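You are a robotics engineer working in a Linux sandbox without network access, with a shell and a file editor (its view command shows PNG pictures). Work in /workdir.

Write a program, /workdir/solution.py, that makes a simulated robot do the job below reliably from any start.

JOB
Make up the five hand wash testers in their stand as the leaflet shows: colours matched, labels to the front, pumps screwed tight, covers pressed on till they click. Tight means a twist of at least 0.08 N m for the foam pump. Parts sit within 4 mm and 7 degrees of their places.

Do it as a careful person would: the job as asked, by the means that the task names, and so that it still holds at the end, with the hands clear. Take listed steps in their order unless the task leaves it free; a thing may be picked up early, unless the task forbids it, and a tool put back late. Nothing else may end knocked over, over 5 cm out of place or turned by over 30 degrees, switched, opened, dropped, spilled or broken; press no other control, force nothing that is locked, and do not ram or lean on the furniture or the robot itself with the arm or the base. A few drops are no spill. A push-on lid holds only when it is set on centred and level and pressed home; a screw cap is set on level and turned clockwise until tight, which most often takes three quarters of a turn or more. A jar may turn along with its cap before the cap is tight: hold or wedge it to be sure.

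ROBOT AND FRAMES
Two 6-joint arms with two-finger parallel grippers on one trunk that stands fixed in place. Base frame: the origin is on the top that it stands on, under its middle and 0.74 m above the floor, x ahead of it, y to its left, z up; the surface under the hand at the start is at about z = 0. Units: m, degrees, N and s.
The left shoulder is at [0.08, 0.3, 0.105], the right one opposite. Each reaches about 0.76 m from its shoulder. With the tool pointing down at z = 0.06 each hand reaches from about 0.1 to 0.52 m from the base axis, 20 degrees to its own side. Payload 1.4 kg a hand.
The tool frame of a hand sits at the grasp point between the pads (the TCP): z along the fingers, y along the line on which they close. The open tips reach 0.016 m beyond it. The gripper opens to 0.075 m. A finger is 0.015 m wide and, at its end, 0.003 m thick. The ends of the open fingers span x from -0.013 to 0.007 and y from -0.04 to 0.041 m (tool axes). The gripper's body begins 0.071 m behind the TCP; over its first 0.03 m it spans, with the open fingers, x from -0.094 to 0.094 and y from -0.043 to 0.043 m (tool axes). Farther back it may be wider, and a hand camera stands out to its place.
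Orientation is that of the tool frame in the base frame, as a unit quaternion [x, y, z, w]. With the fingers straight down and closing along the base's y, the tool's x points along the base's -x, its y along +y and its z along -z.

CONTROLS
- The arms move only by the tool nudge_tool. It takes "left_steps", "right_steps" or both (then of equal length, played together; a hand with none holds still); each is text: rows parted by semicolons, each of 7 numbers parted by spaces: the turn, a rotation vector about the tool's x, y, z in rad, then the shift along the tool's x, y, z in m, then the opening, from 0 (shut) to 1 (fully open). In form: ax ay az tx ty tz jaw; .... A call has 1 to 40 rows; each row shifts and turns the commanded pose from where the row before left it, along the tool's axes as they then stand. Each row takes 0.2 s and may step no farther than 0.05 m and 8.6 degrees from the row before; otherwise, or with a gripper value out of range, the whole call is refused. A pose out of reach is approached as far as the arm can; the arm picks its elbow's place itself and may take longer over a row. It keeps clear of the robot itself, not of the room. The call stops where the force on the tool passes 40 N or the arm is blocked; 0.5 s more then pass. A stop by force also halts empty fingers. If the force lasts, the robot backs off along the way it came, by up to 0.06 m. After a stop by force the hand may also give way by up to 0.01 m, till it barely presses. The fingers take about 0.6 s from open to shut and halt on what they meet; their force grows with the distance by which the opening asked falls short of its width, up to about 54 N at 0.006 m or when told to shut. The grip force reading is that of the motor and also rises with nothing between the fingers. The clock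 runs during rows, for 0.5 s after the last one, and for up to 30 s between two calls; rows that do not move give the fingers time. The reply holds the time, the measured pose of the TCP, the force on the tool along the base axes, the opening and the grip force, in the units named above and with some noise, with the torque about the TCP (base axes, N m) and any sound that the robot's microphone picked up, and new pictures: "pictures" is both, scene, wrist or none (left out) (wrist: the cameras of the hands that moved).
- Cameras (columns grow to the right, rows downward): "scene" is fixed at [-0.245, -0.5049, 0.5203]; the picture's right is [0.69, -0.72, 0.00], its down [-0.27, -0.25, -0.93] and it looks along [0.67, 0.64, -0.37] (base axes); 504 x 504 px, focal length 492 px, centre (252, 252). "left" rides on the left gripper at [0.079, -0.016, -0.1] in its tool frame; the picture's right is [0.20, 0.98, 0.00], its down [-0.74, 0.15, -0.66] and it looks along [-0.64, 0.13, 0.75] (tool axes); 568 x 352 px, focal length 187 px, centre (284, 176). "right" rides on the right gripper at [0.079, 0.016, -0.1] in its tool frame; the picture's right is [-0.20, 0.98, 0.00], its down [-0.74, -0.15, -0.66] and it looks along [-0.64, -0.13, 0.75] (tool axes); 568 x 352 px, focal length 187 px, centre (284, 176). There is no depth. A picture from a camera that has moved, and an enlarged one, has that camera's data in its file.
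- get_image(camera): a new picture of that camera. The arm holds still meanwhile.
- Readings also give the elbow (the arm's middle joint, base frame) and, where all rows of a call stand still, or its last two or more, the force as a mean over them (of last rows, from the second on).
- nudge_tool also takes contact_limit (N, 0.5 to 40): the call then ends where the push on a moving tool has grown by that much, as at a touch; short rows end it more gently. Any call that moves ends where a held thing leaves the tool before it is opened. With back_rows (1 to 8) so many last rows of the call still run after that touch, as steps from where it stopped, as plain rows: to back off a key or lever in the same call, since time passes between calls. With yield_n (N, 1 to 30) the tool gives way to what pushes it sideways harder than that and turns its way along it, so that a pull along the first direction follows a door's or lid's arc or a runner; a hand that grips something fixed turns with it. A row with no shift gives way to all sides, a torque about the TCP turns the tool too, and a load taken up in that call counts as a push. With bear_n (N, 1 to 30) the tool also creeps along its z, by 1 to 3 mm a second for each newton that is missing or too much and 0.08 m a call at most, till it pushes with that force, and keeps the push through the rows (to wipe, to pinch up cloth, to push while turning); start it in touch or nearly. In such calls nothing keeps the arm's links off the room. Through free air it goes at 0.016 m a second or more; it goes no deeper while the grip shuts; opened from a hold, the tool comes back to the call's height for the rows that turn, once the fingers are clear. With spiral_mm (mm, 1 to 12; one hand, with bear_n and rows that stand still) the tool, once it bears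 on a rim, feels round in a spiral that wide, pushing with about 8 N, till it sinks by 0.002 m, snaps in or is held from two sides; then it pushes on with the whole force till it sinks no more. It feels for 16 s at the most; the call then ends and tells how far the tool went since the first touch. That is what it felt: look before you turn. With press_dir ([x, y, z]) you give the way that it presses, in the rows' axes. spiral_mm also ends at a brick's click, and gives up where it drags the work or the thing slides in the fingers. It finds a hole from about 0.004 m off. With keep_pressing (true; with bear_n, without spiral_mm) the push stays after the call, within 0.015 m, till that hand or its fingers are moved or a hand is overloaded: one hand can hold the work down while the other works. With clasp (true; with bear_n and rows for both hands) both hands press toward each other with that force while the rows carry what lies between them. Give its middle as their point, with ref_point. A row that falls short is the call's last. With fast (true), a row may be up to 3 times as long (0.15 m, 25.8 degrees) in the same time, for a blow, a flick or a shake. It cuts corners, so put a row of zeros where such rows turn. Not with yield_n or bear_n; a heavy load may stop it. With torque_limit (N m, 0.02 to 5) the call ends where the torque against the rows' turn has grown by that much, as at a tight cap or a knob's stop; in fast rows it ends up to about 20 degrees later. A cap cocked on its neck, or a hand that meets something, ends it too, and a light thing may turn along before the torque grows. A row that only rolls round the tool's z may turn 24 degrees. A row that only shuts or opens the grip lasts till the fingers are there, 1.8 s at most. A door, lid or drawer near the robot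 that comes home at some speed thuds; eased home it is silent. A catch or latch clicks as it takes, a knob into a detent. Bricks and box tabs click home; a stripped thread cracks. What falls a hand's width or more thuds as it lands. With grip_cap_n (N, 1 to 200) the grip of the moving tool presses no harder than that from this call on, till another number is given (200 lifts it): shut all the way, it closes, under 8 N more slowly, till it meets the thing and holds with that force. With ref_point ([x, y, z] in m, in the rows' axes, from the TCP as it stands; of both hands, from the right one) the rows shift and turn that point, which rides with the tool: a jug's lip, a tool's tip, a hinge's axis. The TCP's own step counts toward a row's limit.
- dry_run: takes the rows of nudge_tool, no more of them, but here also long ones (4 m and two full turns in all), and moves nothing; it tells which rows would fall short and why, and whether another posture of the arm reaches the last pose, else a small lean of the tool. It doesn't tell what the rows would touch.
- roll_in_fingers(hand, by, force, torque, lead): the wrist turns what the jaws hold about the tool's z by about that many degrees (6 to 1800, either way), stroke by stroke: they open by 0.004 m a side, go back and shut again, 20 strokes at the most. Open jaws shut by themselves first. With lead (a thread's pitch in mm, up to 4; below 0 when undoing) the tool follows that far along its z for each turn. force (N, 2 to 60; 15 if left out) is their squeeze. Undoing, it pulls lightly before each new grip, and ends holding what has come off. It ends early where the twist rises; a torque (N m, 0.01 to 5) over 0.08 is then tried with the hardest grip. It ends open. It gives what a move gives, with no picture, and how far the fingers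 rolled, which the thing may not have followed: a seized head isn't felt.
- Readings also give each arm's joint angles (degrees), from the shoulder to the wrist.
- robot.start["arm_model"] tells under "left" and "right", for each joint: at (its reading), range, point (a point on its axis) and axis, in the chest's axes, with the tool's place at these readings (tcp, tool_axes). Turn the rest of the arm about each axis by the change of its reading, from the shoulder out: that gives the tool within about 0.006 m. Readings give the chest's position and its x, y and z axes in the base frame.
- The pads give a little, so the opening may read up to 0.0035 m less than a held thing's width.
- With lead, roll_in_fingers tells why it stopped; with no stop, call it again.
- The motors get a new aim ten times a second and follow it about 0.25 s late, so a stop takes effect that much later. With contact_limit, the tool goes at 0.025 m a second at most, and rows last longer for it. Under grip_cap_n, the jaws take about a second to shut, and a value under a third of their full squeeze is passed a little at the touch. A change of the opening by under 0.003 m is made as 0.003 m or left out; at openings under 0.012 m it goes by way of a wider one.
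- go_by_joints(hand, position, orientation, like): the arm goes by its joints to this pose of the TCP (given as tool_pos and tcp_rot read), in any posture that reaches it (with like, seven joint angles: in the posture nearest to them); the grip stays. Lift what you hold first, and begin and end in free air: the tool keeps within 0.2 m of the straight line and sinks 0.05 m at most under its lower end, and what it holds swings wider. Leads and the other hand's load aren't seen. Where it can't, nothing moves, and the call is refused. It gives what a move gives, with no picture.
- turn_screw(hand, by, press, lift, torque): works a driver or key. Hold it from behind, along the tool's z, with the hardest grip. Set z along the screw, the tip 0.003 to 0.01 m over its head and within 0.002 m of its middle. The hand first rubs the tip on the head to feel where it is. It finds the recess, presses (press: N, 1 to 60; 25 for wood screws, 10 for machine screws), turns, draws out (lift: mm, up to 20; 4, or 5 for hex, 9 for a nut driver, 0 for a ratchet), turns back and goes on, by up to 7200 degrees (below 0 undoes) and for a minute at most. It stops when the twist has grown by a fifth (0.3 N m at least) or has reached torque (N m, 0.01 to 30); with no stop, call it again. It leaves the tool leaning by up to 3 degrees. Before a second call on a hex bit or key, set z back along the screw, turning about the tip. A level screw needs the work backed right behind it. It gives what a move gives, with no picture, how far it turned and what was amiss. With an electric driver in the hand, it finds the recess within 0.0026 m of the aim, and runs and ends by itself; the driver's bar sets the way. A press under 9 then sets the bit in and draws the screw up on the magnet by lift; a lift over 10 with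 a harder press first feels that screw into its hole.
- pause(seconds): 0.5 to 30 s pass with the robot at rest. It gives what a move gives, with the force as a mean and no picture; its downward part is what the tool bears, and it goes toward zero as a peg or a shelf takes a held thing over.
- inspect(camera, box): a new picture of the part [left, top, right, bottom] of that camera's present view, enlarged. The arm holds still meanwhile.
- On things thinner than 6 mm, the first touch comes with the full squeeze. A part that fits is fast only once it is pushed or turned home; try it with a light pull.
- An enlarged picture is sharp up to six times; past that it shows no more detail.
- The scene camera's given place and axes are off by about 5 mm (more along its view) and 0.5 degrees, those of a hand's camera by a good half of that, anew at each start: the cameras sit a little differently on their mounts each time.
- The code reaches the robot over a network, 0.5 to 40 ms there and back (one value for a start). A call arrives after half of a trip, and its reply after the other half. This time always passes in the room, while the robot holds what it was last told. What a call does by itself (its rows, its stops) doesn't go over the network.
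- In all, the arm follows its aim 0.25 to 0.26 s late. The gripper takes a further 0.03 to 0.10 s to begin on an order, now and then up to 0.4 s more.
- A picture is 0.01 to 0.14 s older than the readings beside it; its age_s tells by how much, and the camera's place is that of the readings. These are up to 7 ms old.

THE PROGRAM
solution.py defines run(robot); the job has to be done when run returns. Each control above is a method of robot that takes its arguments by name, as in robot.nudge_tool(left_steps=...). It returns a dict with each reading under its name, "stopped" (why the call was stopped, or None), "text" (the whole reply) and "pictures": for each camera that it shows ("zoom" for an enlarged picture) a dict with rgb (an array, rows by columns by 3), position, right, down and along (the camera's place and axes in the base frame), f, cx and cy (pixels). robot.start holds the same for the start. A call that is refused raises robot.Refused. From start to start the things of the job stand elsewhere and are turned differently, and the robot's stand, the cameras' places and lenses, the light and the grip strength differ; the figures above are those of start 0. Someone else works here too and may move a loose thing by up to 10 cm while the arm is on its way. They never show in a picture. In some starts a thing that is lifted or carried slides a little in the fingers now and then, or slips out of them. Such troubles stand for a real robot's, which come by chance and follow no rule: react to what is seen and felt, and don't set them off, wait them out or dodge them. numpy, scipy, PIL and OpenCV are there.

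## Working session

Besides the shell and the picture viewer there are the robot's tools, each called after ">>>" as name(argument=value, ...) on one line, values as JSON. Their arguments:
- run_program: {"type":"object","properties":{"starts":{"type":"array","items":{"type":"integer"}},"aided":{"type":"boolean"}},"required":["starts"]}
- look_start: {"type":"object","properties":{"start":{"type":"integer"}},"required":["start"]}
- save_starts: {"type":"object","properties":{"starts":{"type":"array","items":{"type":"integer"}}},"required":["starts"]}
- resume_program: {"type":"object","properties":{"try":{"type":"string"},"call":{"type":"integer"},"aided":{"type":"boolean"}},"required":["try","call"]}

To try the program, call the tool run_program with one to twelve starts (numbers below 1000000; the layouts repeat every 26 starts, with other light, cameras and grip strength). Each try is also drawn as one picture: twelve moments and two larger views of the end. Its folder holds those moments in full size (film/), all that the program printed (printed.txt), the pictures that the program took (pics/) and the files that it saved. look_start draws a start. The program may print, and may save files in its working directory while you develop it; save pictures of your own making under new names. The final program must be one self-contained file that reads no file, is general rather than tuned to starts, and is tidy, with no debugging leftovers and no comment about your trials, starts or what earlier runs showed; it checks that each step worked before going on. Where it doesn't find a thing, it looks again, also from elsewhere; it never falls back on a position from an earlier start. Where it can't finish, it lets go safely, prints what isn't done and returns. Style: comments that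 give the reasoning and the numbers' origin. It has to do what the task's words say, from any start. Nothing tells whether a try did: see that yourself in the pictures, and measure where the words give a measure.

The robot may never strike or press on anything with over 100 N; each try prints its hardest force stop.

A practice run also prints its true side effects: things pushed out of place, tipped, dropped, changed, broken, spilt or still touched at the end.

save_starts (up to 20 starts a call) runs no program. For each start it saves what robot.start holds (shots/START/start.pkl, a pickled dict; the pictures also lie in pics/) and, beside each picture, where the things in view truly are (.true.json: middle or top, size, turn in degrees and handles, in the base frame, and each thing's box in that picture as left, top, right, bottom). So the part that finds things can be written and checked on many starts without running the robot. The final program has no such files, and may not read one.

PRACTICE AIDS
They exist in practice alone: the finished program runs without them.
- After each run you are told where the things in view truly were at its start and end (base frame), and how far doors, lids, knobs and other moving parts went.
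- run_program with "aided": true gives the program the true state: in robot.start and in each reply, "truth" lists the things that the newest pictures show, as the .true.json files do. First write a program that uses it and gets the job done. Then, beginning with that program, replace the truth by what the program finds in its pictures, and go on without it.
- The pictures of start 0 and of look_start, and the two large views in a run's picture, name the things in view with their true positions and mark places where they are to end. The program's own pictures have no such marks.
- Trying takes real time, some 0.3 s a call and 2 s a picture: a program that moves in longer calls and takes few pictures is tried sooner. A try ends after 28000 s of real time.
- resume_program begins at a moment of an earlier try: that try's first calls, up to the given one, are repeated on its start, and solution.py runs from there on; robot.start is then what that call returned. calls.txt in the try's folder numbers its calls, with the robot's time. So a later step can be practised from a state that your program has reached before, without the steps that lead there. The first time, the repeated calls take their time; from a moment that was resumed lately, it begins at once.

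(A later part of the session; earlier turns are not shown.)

```bash
cd /workdir; wc -l src/*.py dev/*.py; cat src/00* src/10_geom.py src/20_shapes.py
```

```text
   122 src/10_geom.py
   164 src/20_shapes.py
   183 src/30_picture.py
    81 src/40_chain.py
   179 src/50_belief.py
   192 src/60_arm.py
    87 src/70_search.py
   228 src/75_world.py
   204 src/80_plan.py
    84 src/85_survey.py
   110 src/90_handle.py
   109 src/95_job.py
    70 dev/ba.py
     4 dev/build.py
    27 dev/col.py
     6 dev/ed.py
    58 dev/full.py
    36 dev/kin.py
    13 dev/lay.py
    33 dev/log.py
     7 dev/m2.py
    11 dev/m3.py
    18 dev/m4.py
    22 dev/meas.py
    11 dev/mm.py
    10 dev/mont.py
    17 dev/mv.py
     7 dev/mv2.py
     9 dev/p1.py
    27 dev/plan1.py
    12 dev/r1.py
    23 dev/r2.py
    45 dev/rp.py
    22 dev/t1.py
    23 dev/t10.py
    12 dev/t11.py
    14 dev/t12.py
    26 dev/t13.py
    65 dev/t2.py
    30 dev/t3.py
    27 dev/t4.py
    20 dev/t5.py
    15 dev/t6.py
    11 dev/t7.py
    17 dev/t8.py
    35 dev/t9.py
    56 dev/x0.py
    41 dev/x1.py
    28 dev/x2.py
    16 dev/x3.py
     8 dev/x4.py
    14 dev/x5.py
    33 dev/x6.py
    40 dev/x7.py
  2762 total
import copy
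import math
from collections import namedtuple

import cv2
import numpy as np
from scipy.linalg import block_diag
from scipy.spatial import ConvexHull

MM = 0.001
DEG = math.pi / 180
UP = np.array([0.0, 0.0, 1.0])


class Trouble(Exception):
    """A step did not work out; the text says what was seen or felt."""


# ---------------------------------------------------------------- poses

def rot(vector):
    return cv2.Rodrigues(np.asarray(vector, float))[0]


def rotvec(R):
    """The rotation vector of R; the sine form keeps very small turns exact."""
    v = np.array([R[2, 1] - R[1, 2], R[0, 2] - R[2, 0], R[1, 0] - R[0, 1]]) / 2
    s, c = np.linalg.norm(v), (np.trace(R) - 1) / 2
    if c < -0.9:
        return cv2.Rodrigues(np.ascontiguousarray(R))[0].ravel()
    return v * (math.atan2(s, c) / s) if s > 1e-9 else v


def from_quaternion(xyzw):
    sine = size(xyzw[:3])
    return rot(np.multiply(xyzw[:3], 2 * math.atan2(sine, xyzw[3]) / max(sine, 1e-9)))


def to_quaternion(R):
    vector = rotvec(R)
    return np.r_[vector * np.sinc(size(vector) / (2 * math.pi)) / 2, math.cos(size(vector) / 2)]


def pose(p=(0, 0, 0), R=None):
    T = np.eye(4)
    T[:3, 3] = p
    if R is not None:
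        T[:3, :3] = R
    return T


def standing(x, y, z=0.0, yaw=0.0):
    return pose((x, y, z), rot(UP * yaw))


def inverse(T):
    return pose(-T[:3, :3].T @ T[:3, 3], T[:3, :3].T)


def place(T, points):
    return np.asarray(points) @ T[:3, :3].T + T[:3, 3]


def carried(frames, balls):
    """Balls (x, y, z, radius) given in each of an array of frames, in the base frame."""
    centres = balls[..., :3] @ frames[:, :3, :3].transpose(0, 2, 1) + frames[:, None, :3, 3]
    return np.concatenate([centres, np.broadcast_to(balls[..., 3:], centres.shape[:2] + (1,))], 2)


def shifted(T, by):
    """A pose, or an array of poses, moved along the base axes."""
    result = np.array(T)
    result[..., :3, 3] += by
    return result


def backed(T, by):
    """A tool pose, or an array of them, drawn back along its fingers."""
    return T @ pose((0, 0, -by))


def twisted(T, twist):
    """T after a shift (first three) and a turn (last three) along its own axes."""
    return T @ pose(twist[:3], rot(twist[3:]))


def gap(A, B):
    """Shift and turn, along the base axes, that lead from A to B."""
    return np.r_[B[:3, 3] - A[:3, 3], rotvec(B[:3, :3] @ A[:3, :3].T)]


def moved(T, step):
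    """T after a shift and turn along the base axes: undoes gap()."""
    return pose(T[:3, 3] + step[:3], rot(step[3:]) @ T[:3, :3])


def own_axes(T):
    """Maps a small motion along T's own axes to (shift at the base origin, turn)."""
    R, M = T[:3, :3], np.zeros((6, 6))
    M[:3, :3] = M[3:, 3:] = R
    M[:3, 3:] = np.cross(T[:3, 3], R.T).T
    return M


def yaw_of(T):
    return math.atan2(T[1, 0], T[0, 0])


def lean_of(T):
    return math.acos(np.clip(T[2, 2], -1, 1))


def wrap(angle):
    return (angle + math.pi) % (2 * math.pi) - math.pi


def unit(v):
    return v / np.linalg.norm(v)


def size(v):
    return float(np.linalg.norm(v))
# ---------------------------------------------------------------- shapes
# Sizes in mm, measured in enlarged pictures. Each thing's frame is at the middle of its foot.

def ring(z, half_x, half_y=None, corner=None, n=8):
    """Points round a rounded rectangle, or a circle if only a radius is given."""
    half_y = half_x if half_y is None else half_y
    corner = half_x if corner is None else corner
    a = (np.arange(4 * n) + 0.5) * math.pi / (2 * n)
    c, s = np.cos(a), np.sin(a)
    x = np.sign(c) * (half_x - corner) + corner * c
    y = np.sign(s) * (half_y - corner) + corner * s
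    return np.c_[x, y, np.full(4 * n, z)] * MM


class Solid:
    """A convex piece. Its corners give its outline, its faces tell what it hides.

    `look` names what its edge is told by: "own" paint, "wood", "white", "dark", or None for no edge.
    """

    def __init__(self, look, corners, coarse=None, rounding=0.0):
        self.look, self.corners, self.rounding = look, corners, rounding
        self.coarse = corners if coarse is None else coarse
        faces = ConvexHull(self.coarse).equations
        self.faces = faces[np.unique(np.round(faces, 4), axis=0, return_index=True)[1]]
        self.centre, self.half = (corners.max(0) + corners.min(0)) / 2, np.ptp(corners, axis=0) / 2

    def hides(self, eye, points, margin):
        """Which lines of sight meet the piece, grown by margin: before their points, and at all."""
        normals = self.faces[:, :3]
        at_eye = normals @ eye + self.faces[:, 3] - margin
        rate = (points - eye) @ normals.T
        cross = -at_eye / np.where(np.abs(rate) < 1e-12, 1e-12, rate)
        enter = np.where(rate < 0, cross, 0).max(1)
        leave = np.where(rate >= 0, cross, np.inf).min(1)
        return (enter < leave) & (enter < 1), enter < leave

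    def distance(self, points):
        """Signed distance from the upright, round-cornered box that encloses the piece."""
        x, y, z = (np.abs(points - self.centre) - self.half).T
        x, y = x + self.rounding, y + self.rounding
        side = np.hypot(np.maximum(x, 0), np.maximum(y, 0)) + np.minimum(np.maximum(x, y), 0) - self.rounding
        return np.hypot(np.maximum(side, 0), np.maximum(z, 0)) + np.minimum(np.maximum(side, z), 0)


def turned(look, *rings, at=(0, 0, 0)):
    fine, coarse = (np.vstack([ring(*r, n=n) for r in rings]) + np.multiply(at, MM) for n in (8, 3))
    return Solid(look, fine, coarse, max(r[-1] for r in rings if r[1] == max(w[1] for w in rings)) * MM)


def block(look, x, y, z):
    return Solid(look, np.array([(a, b, c) for a in x for b in y for c in z]) * MM)


class Shape:
    """Convex pieces, and the rims of holes, which look darker inside."""

    def __init__(self, solids, rims=()):
        self.solids, self.rims = solids, rims
        self.corners = np.vstack([s.coarse for s in solids])
        self.low, self.high = self.corners.min(0), self.corners.max(0)
        self.middle = (self.low + self.high) / 2
        self.radius = np.linalg.norm(self.corners - self.middle, axis=1).max()


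# The leaflet's order of the pockets, from the left for someone who faces the tags. The tags are on
# the stand's -y face, and a bottle's label is on its own -y face.
COLOURS = ("pink", "yellow", "green", "blue", "orange")
POCKET_PITCH, STAND_TOP = 76 * MM, 34 * MM
POCKET_X = dict(zip(COLOURS, np.arange(-2, 3) * POCKET_PITCH))
STAND = Shape([block("wood", (-195, 195), (-34.8, 34.8), (0, 34))],
              [np.array([(x + a * 23.8 * MM, b * 16.8 * MM, STAND_TOP) for a, b in ((1, 1), (-1, 1), (-1, -1), (1, -1))])
               for x in POCKET_X.values()])
RACK = Shape([block("wood", (-130, 130), (-38, 38), (0, 6)), block("wood", (-130, 130), (-22, 22), (6, 71))])
RACK_PITCH = 50 * MM
BOTTLE = Shape([turned("own", (0, 20.3, 13.2, 2.4), (2, 22.4, 15.3, 3.4), (70.5, 22.4, 15.3, 3.4),
                       (72.7, 20.4, 13.3, 2.4), (74, 11.5)),
                turned("own", (72, 11.5), (85.5, 11.5), (86.5, 10.8))], [ring(86.5, 8.4)])
# From the tip up: tube, chamber, collar, the tier that takes the cover, stem and head.
PUMP = Shape([turned(None, (0, 2), (42, 2)), turned(None, (40, 2), (46, 6), (57.5, 6)),
              turned("own", (57.5, 16.2), (58.5, 16.7), (72.3, 16.7), (73.3, 16)),
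              turned("own", (72.3, 13.3), (80.6, 13.3), (82.1, 12.1)),
              turned(None, (82.1, 5), (90.6, 5)), turned("white", (90.6, 9), (100.6, 9), (101.6, 8))])
COVER = Shape([turned("own", (0, 15.5), (33.5, 15.5), (34.2, 14.8))])

# The hand, in the tool frame. A finger's pad lies in y = 0: rows of z, its back edge's x, its thickness.
FINGER = np.array([(14.5, -6.1, 1.75), (-14, -27.5, 7.1), (-37, -43.3, 16.9), (-57, -90, 23), (-74, -90, 25)])
FINGER_FRONT = 7.0
HAND = Shape([block(None, (-95, 7), (-48, 48), (-110, -70)), turned(None, (-175, 30), (-94, 30), at=(-44, 0, 0))])
LENS = Shape([block(None, (-16, 16), (-16, 16), (-30, 2))])
FULL_OPENING = 0.075


def finger_shape(side):
    cuts = [[(x, side * y, z) for x, y in ((FINGER_FRONT, 0), (FINGER_FRONT, thick), (back, 0), (back, 1.75))]
            for z, back, thick in FINGER]
    return Shape([Solid(look, np.array(a + b) * MM) for look, a, b in zip(("dark", "dark", None, None), cuts, cuts[1:])])


def hand_balls():
    """Balls that fill the shut hand: x, y, z, radius, and the side to which each goes as the hand opens.

    The last one is the camera's, counted from its lens.
    """
    balls = []
    for z, count in ((13.5, 2), (7, 3), (0, 3), (-8, 3), (-17, 4), (-28, 4), (-42, 4), (-60, 5)):
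        back, thick = (np.interp(-z, -FINGER[:, 0], column) for column in FINGER[:, 1:].T)
        radius = max(thick / 2, 2.0)
        balls += [(x, side * thick / 2, z, radius, side) for side in (1, -1)
                  for x in np.linspace(back + radius, FINGER_FRONT - radius, count)]
    balls += [(x, y, -86, 17, 0) for x in (-82, -56, -30, -6) for y in (-32, 0, 32)]
    balls += [(-44, 0, -120, 34, 0), (-44, 0, -160, 38, 0), (20, 0, -120, 14, 0), (55, 0, -118, 18, 0), (9, 0, -12, 23, 0)]
    return np.array(balls) * (MM, MM, MM, MM, 1)


HAND_BALLS = hand_balls()
DOWN = np.diag([-1.0, 1.0, -1.0])
PAD = np.array([0.0, 0.0, 8 * MM])    # the spot between the pads that goes onto a thing's axis
TIPS = np.array([1.0, 0.0, 16.0]) * MM    # the middle of the fingers' ends


def tool_pose(p, heading, tilt):
    """A pose whose fingers point down, tilted about the closing line toward the heading."""
    return pose(p, rot(UP * heading) @ rot((0, -tilt, 0)) @ DOWN)


def yaws(frame, step_deg, span_deg=360):
    """A frame turned about the upright through the base origin, in even steps."""
    return np.array([standing(0, 0, 0, a * DEG) @ frame for a in range(0, span_deg, step_deg)])


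def resting(grip_height, height, axis=(0, 0, 0)):
    """A thing turned by `axis` (degrees), with its grip point at a height over the origin."""
    return pose((0, 0, height * MM), rot(np.multiply(axis, DEG))) @ pose((0, 0, -grip_height * MM))


class Kind:
    """What bottles, pumps and covers each have in common (mm, degrees, N).

    grip: the height on it at which the pads close. sides: the headings from which they do, with its width
    there; a round thing has one and may be spun to any. rests: the ways in which it stands or lies, the
    proper one first. stops: those of them in which it may be put down. seat: its final height over its
    base's foot. gates: the heights over the seat at which it is checked on the way in, with the sideways
    error allowed there, which is small just above a tight fit.
    """

    def __init__(self, name, shape, grip, sides, squeeze, rests, stops, seat, gates):
        self.name, self.shape, self.squeeze, self.round = name, shape, squeeze, len(sides) == 1
        self.grip, self.seat, self.gates = UP * grip * MM, seat * MM, np.multiply(gates, MM)
        self.rests = [resting(grip, *rest) for rest in rests]
        self.stops = [self.rests[k] for k in stops]
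        self.spins = yaws(np.eye(4), 15 if self.round else 360)
        choices = [(heading * DEG, tilt * DEG, width * MM) for heading, width in sides for tilt in range(-140, 141, 10)]
        self.grasps = np.array([backed(tool_pose(self.grip, heading, tilt), PAD[2]) for heading, tilt, _ in choices])
        self.widths = np.array([width for _, _, width in choices])


# Grip heights leave the fingertips clear of the stand, the rack's top and the pump's collar.
BOTTLES = Kind("bottle", BOTTLE, grip=52, sides=[(0, 31.7), (90, 45.6), (180, 31.7), (270, 45.6)], squeeze=20,
               rests=[(52,), (15.3, (90, 0, 0)), (22.4, (0, 90, 0))], stops=[0], seat=8, gates=[(30, 0.8), (14, 4), (0, 4)])
PUMPS = Kind("pump", PUMP, grip=69.5, sides=[(0, 33.4)], squeeze=15,
             rests=[(83.5,), (16.5, (0, 100, 0))], stops=[1], seat=16.5, gates=[(76, 2.5), (16, 0.8), (9, 5)])
COVERS = Kind("cover", COVER, grip=20, sides=[(0, 31)], squeeze=8,
              rests=[(20,), (15.5, (0, 90, 0))], stops=[0, 1], seat=74.4, gates=[(32, 1.2), (12, 1), (1, 4)])cat: 'src/00*': No such file or directory
```

```bash
cd /workdir; cat src/30_picture.py src/40_chain.py src/50_belief.py
```

```text
# ---------------------------------------------------------------- pictures

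# Hue (degrees) and saturation of each paint and of the wood, with the grey top made neutral.
PAINT = {"pink": (-32, -2, 0.27, 0.85), "yellow": (41, 54, 0.62, 1.2), "green": (105, 150, 0.38, 1.2),
         "blue": (207, 232, 0.52, 1.2), "orange": (3, 23.5, 0.81, 1.2), "wood": (17, 39, 0.30, 0.83)}


def hue_and_saturation(rgb):
    hsv = cv2.cvtColor(np.ascontiguousarray(rgb, np.float32), cv2.COLOR_RGB2HSV)
    # Grain makes near-black pixels look colourful, so their saturation is faded out.
    return (hsv[..., 0] + 60) % 360 - 60, hsv[..., 1] * np.clip((hsv[..., 2] - 6) / 10, 0, 1)


def paint_share(hue, saturation, look):
    """0 to 1: how well each pixel matches a paint."""
    low, high, pale, deep = PAINT[look]
    by_hue = np.minimum(hue - low, high - hue) / 4 + 0.5
    by_saturation = np.minimum(saturation - pale, deep - saturation) / 0.1 + 0.5
    return np.clip(by_hue, 0, 1) * np.clip(by_saturation, 0, 1)


def grey_balance(rgb):
    """The colour cast, from the nearly grey pixels: top and walls fill most of a whole picture."""
    pixels = rgb[::3, ::3].reshape(-1, 3).astype(np.float32)
    top = pixels.max(1)
    grey = pixels[(top > 45) & (top < 245) & (top - pixels.min(1) < 0.3 * top)]
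    return np.median(grey / grey.mean(1, keepdims=True), 0)


class Picture:
    """A picture with its lens. `frame` is where the camera is now believed to have been, and `screens`
    are the robot's own parts, which may be in the way."""

    def __init__(self, data, camera, balance):
        self.camera, self.f = camera, data["f"]
        self.centre = np.array([data["cx"], data["cy"]]) - 0.5
        self.rgb = cv2.GaussianBlur(data["rgb"].astype(np.float32) / balance, (0, 0), 0.7)
        self.extent = np.array(self.rgb.shape[1::-1])
        axes = rot(rotvec(np.array([data["right"], data["down"], data["along"]], float).T))
        self.frame = pose(data["position"], axes)
        self.unsure, self.shares, self.screens = 0.0, {}, []

    def follow_camera(self, n):
        """Takes the camera's newest place, unless it has moved on; tells how the filter moves the picture."""
        if self.unsure:
            return np.zeros((6, n))
        self.frame = self.camera.frame
        return self.camera.motion(n)

    def still(self):
        """A copy that no longer follows or corrects its camera, and is trusted to a millimetre."""
        picture = copy.copy(self)
        picture.unsure = 1 * MM
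        picture.screens = [Thing(screen.shape, screen.frame) for screen in self.screens]
        return picture

    def share(self, look):
        if not self.shares:
            hue, saturation = hue_and_saturation(self.rgb)
            self.shares.update({name: paint_share(hue, saturation, name) for name in PAINT})
        return self.shares[look]

    def project(self, points):
        """Pixels and depths of points given in the base frame."""
        local = (points - self.frame[:3, 3]) @ self.frame[:3, :3]
        depth = local[..., 2]
        return local[..., :2] / np.maximum(depth, 1e-3)[..., None] * self.f + self.centre, depth

    def shows(self, pixels, depth, border=0):
        return (depth > 0.015) & (pixels >= border).all(-1) & (pixels <= self.extent - 1 - border).all(-1)

    def rays(self, pixels):
        flat = (np.asarray(pixels, float) - self.centre) / self.f
        return np.concatenate([flat, np.ones_like(flat[..., :1])], -1) @ self.frame[:3, :3].T

    def sample(self, pixels):
        pixels = pixels.astype(np.float32)
        return cv2.remap(self.rgb, pixels[..., 0], pixels[..., 1], cv2.INTER_LINEAR, borderMode=cv2.BORDER_REPLICATE)

    def find_edges(self, pixels, normals, look, reach):
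        """How far along each outward normal the true edge lies (px), and how clear it is (0 to 1)."""
        band = 4
        steps = np.arange(-reach - band, reach + band + 1)
        lines = pixels[:, None] + steps[:, None] * normals[:, None]
        side = (normals[:, ::-1] * (1, -1))[:, None]
        profile = sum(self.sample(lines + k * side) for k in (-1, 0, 1)) / 3
        if look in PAINT:
            level = paint_share(*hue_and_saturation(profile), look)
        else:
            level = np.log(profile.mean(2) + 6) * (-1.6 if look == "dark" else 2.5)
        sums = np.cumsum(np.pad(level, ((0, 0), (1, 0))), 1)
        at = np.arange(band, len(steps) - band)
        contrast = ((sums[:, at] - sums[:, at - band]) - (sums[:, at + band + 1] - sums[:, at + 1])) / band
        if look == "white":
            contrast = np.abs(contrast)
        # Of several edges the nearer one is likelier.
        nearness = 1 - 0.5 * (steps[at] / (reach + 1)) ** 2
        best = at[np.argmax(np.tanh(contrast) * nearness, 1)]
        rows = np.arange(len(pixels))
        clear = np.clip(contrast[rows, best - band], 0, 1)
        # A paint's share flips off-centre in a blurred edge; the steepest colour change does not.
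        slope = np.zeros(level.shape)
        slope[:, 1:-1] = np.linalg.norm(profile[:, 2:] - profile[:, :-2], axis=2)
        near = best[:, None] + np.arange(-2, 3)
        peak = near[rows, np.argmax(slope[rows[:, None], near], 1)]
        a, b, c = (slope[rows, peak + k] for k in (-1, 0, 1))
        fraction = np.clip((a - c) / np.minimum(2 * (a - 2 * b + c), -1e-6), -0.5, 0.5)
        inside = self.shows(lines[rows, peak], np.ones(len(rows)), border=band)
        return steps[peak] + fraction, clear * inside


def along_loop(picture, loop, spacing):
    """Evenly spread points on a closed line in space, with their normals out of it in the picture."""
    eye, axis = picture.frame[:3, 3], picture.frame[:3, 2]
    a, b = loop, np.roll(loop, -1, 0)
    da, db = (a - eye) @ axis, (b - eye) @ axis
    front = np.minimum(da, db) > 0.015
    pa, pb = picture.project(a)[0], picture.project(b)[0]
    length = np.linalg.norm(pb - pa, axis=1) * front
    ends = np.cumsum(length)
    marks = np.arange(spacing / 2, ends[-1], max(spacing, ends[-1] / 2000))
    k = np.searchsorted(ends, marks)
    share = 1 - (ends[k] - marks) / length[k]
    share = share * da[k] / (share * da[k] + (1 - share) * db[k])
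    points = a[k] + share[:, None] * (b[k] - a[k])
    normals = ((pb - pa)[k] / length[k, None])[:, ::-1] * (1, -1)
    # Which way round the loop runs is judged in space, as part of it may lie behind the camera.
    if np.cross(a - loop.mean(0), b - loop.mean(0)).sum(0) @ (loop.mean(0) - eye) < 0:
        normals = -normals
    return points, normals


def outline_loop(eye, corners):
    """The corners of a convex piece that make its outline as seen from eye, in order."""
    rays = corners - eye
    rays /= np.linalg.norm(rays, axis=1, keepdims=True)
    axis = unit(rays.mean(0))
    u = unit(np.cross(axis, (0.6, 0.64, 0.48)))
    flat = np.c_[rays @ u, rays @ np.cross(axis, u)] / np.maximum(rays @ axis, 0.02)[:, None]
    return corners[cv2.convexHull(flat.astype(np.float32) * 1000, returnPoints=False).ravel()]


def outline(picture, thing, others, spacing=5):
    """Visible edge points of a thing: a list of (look, points, normals), one for each piece."""
    eye, T = picture.frame[:3, 3], thing.frame
    loops = [(s.look, s, outline_loop(eye, place(T, s.corners))) for s in thing.shape.solids if s.look]
    if (eye - T[:3, 3]) @ T[:3, 2] > thing.shape.high[2]:
        loops += [("dark", None, place(T, rim)) for rim in thing.shape.rims]
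    found = []
    for look, solid, loop in loops:
        points, normals = along_loop(picture, loop, spacing)
        keep = picture.shows(*picture.project(points), border=3)
        points, normals = points[keep], normals[keep]
        if not len(points):
            continue
        look = thing.colour if look == "own" else look
        keep = np.ones(len(points), bool)
        if solid is not None:
            own_eye, own_points = place(inverse(T), eye), place(inverse(T), points)
            for other in thing.shape.solids:
                if other is not solid:
                    before, in_line = other.hides(own_eye, own_points, 0.3 * MM)
                    keep &= ~(in_line if other.look == solid.look else before)
        keep &= ~hidden(eye, points, [o for o in others if o is not thing])
        if keep.any():
            found.append((look, points[keep], normals[keep]))
    return found


def hidden(eye, points, things, blur=1.5 * MM):
    """Which points lie behind one of the things, or within blur of that."""
    result = np.zeros(len(points), bool)
    rays = points - eye
    rays /= np.linalg.norm(rays, axis=1, keepdims=True)
    for thing in things:
        to_middle = place(thing.frame, thing.shape.middle) - eye
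        near = to_middle @ to_middle - np.maximum(rays @ to_middle, 0) ** 2 < (thing.shape.radius + blur) ** 2
        if near.any():
            back = inverse(thing.frame)
            own_eye, own_points = place(back, eye), place(back, points[near])
            for solid in thing.shape.solids:
                result[near] |= solid.hides(own_eye, own_points, blur)[0]
    return result
# ---------------------------------------------------------------- kinematics

REAL_JOINTS = [0, 1, 3, 4, 5, 6]    # the third of the seven readings is a dummy


def turns(axis, angles):
    """Rotation matrices about one axis for an array of angles."""
    K = np.cross(np.eye(3), axis)
    a = np.asarray(angles)[..., None, None]
    return np.eye(3) + np.sin(a) * K + (1 - np.cos(a)) * (K @ K)


def spin(R, v):
    return (R @ np.asarray(v)[..., None])[..., 0]


def angle_about(axis, a, b):
    """The turn about axis that brings a in line with b."""
    return np.arctan2(np.cross(a, b) @ axis, (a * b).sum(-1) - (a @ axis) * (b @ axis))


class Chain:
    """One arm's geometry as the robot describes it. All methods take whole arrays of poses."""

    def __init__(self, model, chest):
        self.at = np.radians(model["at"])[REAL_JOINTS]
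        self.low, self.high = np.radians(model["range"])[REAL_JOINTS].T
        self.points = np.array(model["point"])[REAL_JOINTS] + chest
        self.axes = np.array([unit(a) for a in np.array(model["axis"])[REAL_JOINTS]])
        self.home = pose(np.add(model["tcp"], chest), rot(rotvec(np.array(model["tool_axes"]).T)))
        # The last two axes cross in the plane of the arm, which allows a solution in closed form.
        self.wrist = self.points[5] + self.axes[5] * ((self.points[4] - self.points[5]) @ self.axes[5])
        # A straight elbow and a wrist turned square to the arm lose a freedom: keep well short of both.
        straight = self.at[2] - angle_about(self.axes[1], *np.diff(self.points[1:4], axis=0))
        self.low[2] = straight + 15 * DEG
        self.low[4] += 12 * DEG
        self.high[4] -= 12 * DEG

    def links(self, q):
        """How each link has moved from where the model shows it."""
        T = np.zeros(q.shape + (4, 4))
        for i in range(6):
            R = turns(self.axes[i], q[..., i] - self.at[i])
            T[..., i, :3, :3], T[..., i, :3, 3], T[..., i, 3, 3] = R, self.points[i] - R @ self.points[i], 1
            if i:
                T[..., i, :, :] = T[..., i - 1, :, :] @ T[..., i, :, :]
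        return T

    def forward(self, q):
        return self.links(q)[..., 5, :, :] @ self.home

    def screws(self, q, about=np.zeros(3)):
        """Shift of the point `about` and turn of the hand for a unit turn of each joint (6 by 6)."""
        T = self.links(q)
        axes = spin(T[:, :3, :3], self.axes)
        points = spin(T[:, :3, :3], self.points) + T[:, :3, 3]
        return np.vstack([np.cross(axes, about - points).T, axes.T])

    def solve(self, T):
        """Joint angles, elbow up, for tool poses; not a number where a pose is too far off."""
        (p1, p2, p3, p4, _, _), (a1, a2, _, _, a5, a6) = self.points, self.axes
        D = T @ inverse(self.home)
        wrist = D[..., :3, :3] @ self.wrist + D[..., :3, 3]
        t1 = angle_about(a1, self.wrist - p1, wrist - p1)
        back = turns(a1, -t1)
        R = back @ D[..., :3, :3]
        side, across = a2 @ a6, a2 @ np.cross(a5, a6)
        t5 = (np.arcsin(np.clip((R @ a6) @ a2, -1, 1)) - math.asin(side)) * np.sign(across)
        R5 = turns(a5, t5)
        pitch = angle_about(a2, R5 @ a6, R @ a6)
        t6 = angle_about(a6, a2 @ R, a2 @ R5)
        reach = spin(back, wrist - p1) + p1 - turns(a2, pitch) @ (self.wrist - p4) - p2
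        upper, fore = p3 - p2, p4 - p3
        bend = ((reach ** 2).sum(-1) - upper @ upper - fore @ fore) / (2 * size(upper) * size(fore))
        t3 = np.arccos(np.where(np.abs(bend) < 1, bend, np.nan)) - angle_about(a2, upper, fore)
        t2 = angle_about(a2, upper + turns(a2, t3) @ fore, reach)
        return self.at + np.stack([t1, t2, t3, wrap(pitch - t2 - t3), t5, t6], -1)

    def room(self, q):
        """How far the tightest joint is from its end; below 0 where there is no solution."""
        return np.nan_to_num(np.minimum(q - self.low, self.high - q).min(-1), nan=-1.0)
# ---------------------------------------------------------------- what is believed

class Thing:
    """Something with a place. It rides on its parent: a hand, the stand, a bottle or nothing."""

    def __init__(self, shape, state=None, parent=None, colour=None, name=None):
        self.shape, self.state, self.parent, self.colour, self.name = shape, state, parent, colour, name
        self.slot, self.found = None, False

    @property
    def frame(self):
        return self.state if self.parent is None else self.parent.frame @ self.state

    def adjust(self, state, step):
        self.state = twisted(state, step)

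    def motion(self, n):
        """How it moves (shift at the base origin, turn) with each of the filter's n numbers."""
        M = np.zeros((6, n)) if self.parent is None else self.parent.motion(n)
        if self.slot is not None:
            M[:, self.slot] = own_axes(self.frame)
        return M


class Part(Thing):
    """A bottle, pump or cover, which is to end at `seat` in the frame of `base`.

    `facing` sums up the signs that a bottle's label is on its -y face.
    """

    def __init__(self, kind, colour, base):
        super().__init__(kind.shape, np.eye(4), colour=colour, name=f"{colour} {kind.name}")
        self.kind, self.base, self.facing = kind, base, 0.0
        self.seat = pose((POCKET_X[colour] * (kind is BOTTLES), 0, kind.seat))
        self.fast, self.given_up, self.turns = False, False, 0

    @property
    def goal(self):
        return self.base.frame @ self.seat

    @property
    def placed(self):
        """Whether it is on its base, a bottle with its label to the front."""
        return self.found and self.parent is self.base and (self.kind.round or self.state[0, 0] > 0.9)

    @property
    def upright(self):
        return lean_of(self.frame) < 25 * DEG


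class Belief:
    """One Kalman filter over all that is known only roughly: cameras, joints and things.

    The readings are degrees off and the pockets leave under a millimetre, so every picture is used to
    correct the arm that took it as well as the things that it shows.
    """

    def __init__(self):
        self.P, self.members = np.zeros((0, 0)), []

    def admit(self, member, sigmas):
        member.slot = slice(len(self.P), len(self.P) + len(sigmas))
        self.P = block_diag(self.P, np.diag(np.square(sigmas)))
        self.members.append(member)
        return member

    def put(self, thing, frame, parent=None):
        """Starts a thing afresh at a place; doubt() then says how well that is known."""
        thing.parent, thing.state = parent, frame if parent is None else inverse(parent.frame) @ frame
        self.P[thing.slot, :] = self.P[:, thing.slot] = 0

    def attach(self, thing, parent):
        """Lets a thing ride on another parent from now on, and keeps all that is known of its place."""
        n, frame = len(self.P), thing.frame
        F = np.eye(n)
        F[thing.slot] = np.linalg.solve(own_axes(frame), thing.motion(n) - (parent.motion(n) if parent else 0))
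        self.P = F @ self.P @ F.T
        thing.parent, thing.state = parent, inverse(parent.frame) @ frame if parent else frame

    def doubt(self, thing, shift_mm, turn_deg, axes=None):
        """Adds doubt along and about the axes of the frame `axes`; by default upright ones at its middle."""
        T = thing.frame
        axes = pose(place(T, thing.shape.middle)) if axes is None else axes
        sigmas = np.r_[np.multiply(shift_mm, MM), np.multiply(turn_deg, DEG)]
        M = np.linalg.solve(own_axes(T), own_axes(axes)) * sigmas
        self.P[thing.slot, thing.slot] += M @ M.T

    def save(self):
        return self.P.copy(), [(m, m.state, getattr(m, "parent", None)) for m in self.members]

    def restore(self, saved):
        self.P = saved[0].copy()
        for member, state, parent in saved[1]:
            member.parent = parent
            member.adjust(state, np.zeros(member.slot.stop - member.slot.start))

    def fit(self, pictures, things, blockers, start=None):
        """Moves the belief until the things' outlines lie on the pictures' edges.

        `start` is a first guess at the correction. Returns for each thing how many outline points
        should show, and at how many of them an edge was found.
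        """
        n, before = len(self.P), [m.state for m in self.members]
        total, first_reach, dropped, P = np.zeros(n) if start is None else start, {}, set(), self.P
        for narrowing in (1, 0.45, 0.2, 0) if start is None else (0.45, 0.3, 0.2, 0):
            for member, state in zip(self.members, before):
                member.adjust(state, total[member.slot])
            groups = []
            for picture in pictures:
                lens = picture.follow_camera(n)
                for thing in things:
                    group = Edges(picture, thing, blockers, thing.motion(n) - lens)
                    if len(group.pull):
                        key = (picture, thing)
                        group.search(max(3, round(narrowing * first_reach.setdefault(key, group.spread(self.P)))))
                        group.used = key not in dropped
                        groups.append(group)
            step = np.zeros(n)
            for patience in (3, 1.5, 1, 1):
                A, b = np.zeros((n, n)), np.zeros(n)
                for group in groups:
                    if group.used:
                        weighted = group.pull.T * group.weights(step, patience)
                        A += group.motion.T @ (weighted @ group.pull) @ group.motion
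                        b += group.motion.T @ (weighted @ group.offset)
                P = np.linalg.solve(np.eye(n) + self.P @ A, self.P)
                step = P @ (b + A @ total) - total
            total = total + step
            # What still finds few edges is elsewhere or hidden, and must not pull at the rest.
            if narrowing < 0.3:
                dropped = {(g.picture, g.thing) for g in groups if g.matched(step).mean() < 0.3}
        for member, state in zip(self.members, before):
            member.adjust(state, total[member.slot])
        self.P = (P + P.T) / 2
        for picture in pictures:
            picture.follow_camera(n)
        support = {thing: np.zeros(2) for thing in things}
        for group in groups:
            support[group.thing] += len(group.pull), group.matched(step).sum()
        return support


class Edges:
    """One thing's outline in one picture, and the edges found near it."""

    def __init__(self, picture, thing, blockers, motion):
        self.picture, self.thing, self.motion = picture, thing, motion
        self.pieces = outline(picture, thing, blockers + picture.screens)
        points = np.vstack([np.zeros((0, 3))] + [piece[1] for piece in self.pieces])
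        normals = np.vstack([np.zeros((0, 2))] + [piece[2] for piece in self.pieces])
        pixels, depth = picture.project(points)
        along = np.c_[normals * picture.f, -((pixels - picture.centre) * normals).sum(1)] / depth[:, None]
        along = along @ picture.frame[:3, :3].T
        self.pull = np.c_[along, np.cross(points, along)]
        # Edges are found to 0.35 px and the shapes are good to 0.2 mm.
        self.noise = np.hypot(0.35, (0.2 * MM + picture.unsure) * picture.f / depth)

    def spread(self, P):
        """How far from the outline (px) its edges may lie, by what is not yet known."""
        variance = ((self.pull @ (self.motion @ P @ self.motion.T)) * self.pull).sum(1)
        return min(2.5 * math.sqrt(np.percentile(variance + self.noise ** 2, 75)) + 2, 40)

    def search(self, reach):
        found = [self.picture.find_edges(self.picture.project(points)[0], normals, look, reach)
                 for look, points, normals in self.pieces]
        self.reach = reach
        self.offset, clear = (np.concatenate(column) for column in zip(*found))
        self.clear = clear > 0.35

    def misfit(self, step):
        return np.abs(self.offset - self.pull @ (self.motion @ step))

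    def weights(self, step, patience):
        scale = patience * np.maximum(1.5 * self.noise, self.reach / 6)
        # Neighbouring points err alike, so a whole outline counts as some 25 measurements.
        return self.clear / (1 + (self.misfit(step) / scale) ** 2) ** 2 / self.noise ** 2 * min(1, 25 / len(self.noise))

    def matched(self, step):
        return self.clear & (self.misfit(step) < 2.5 * self.noise)
```

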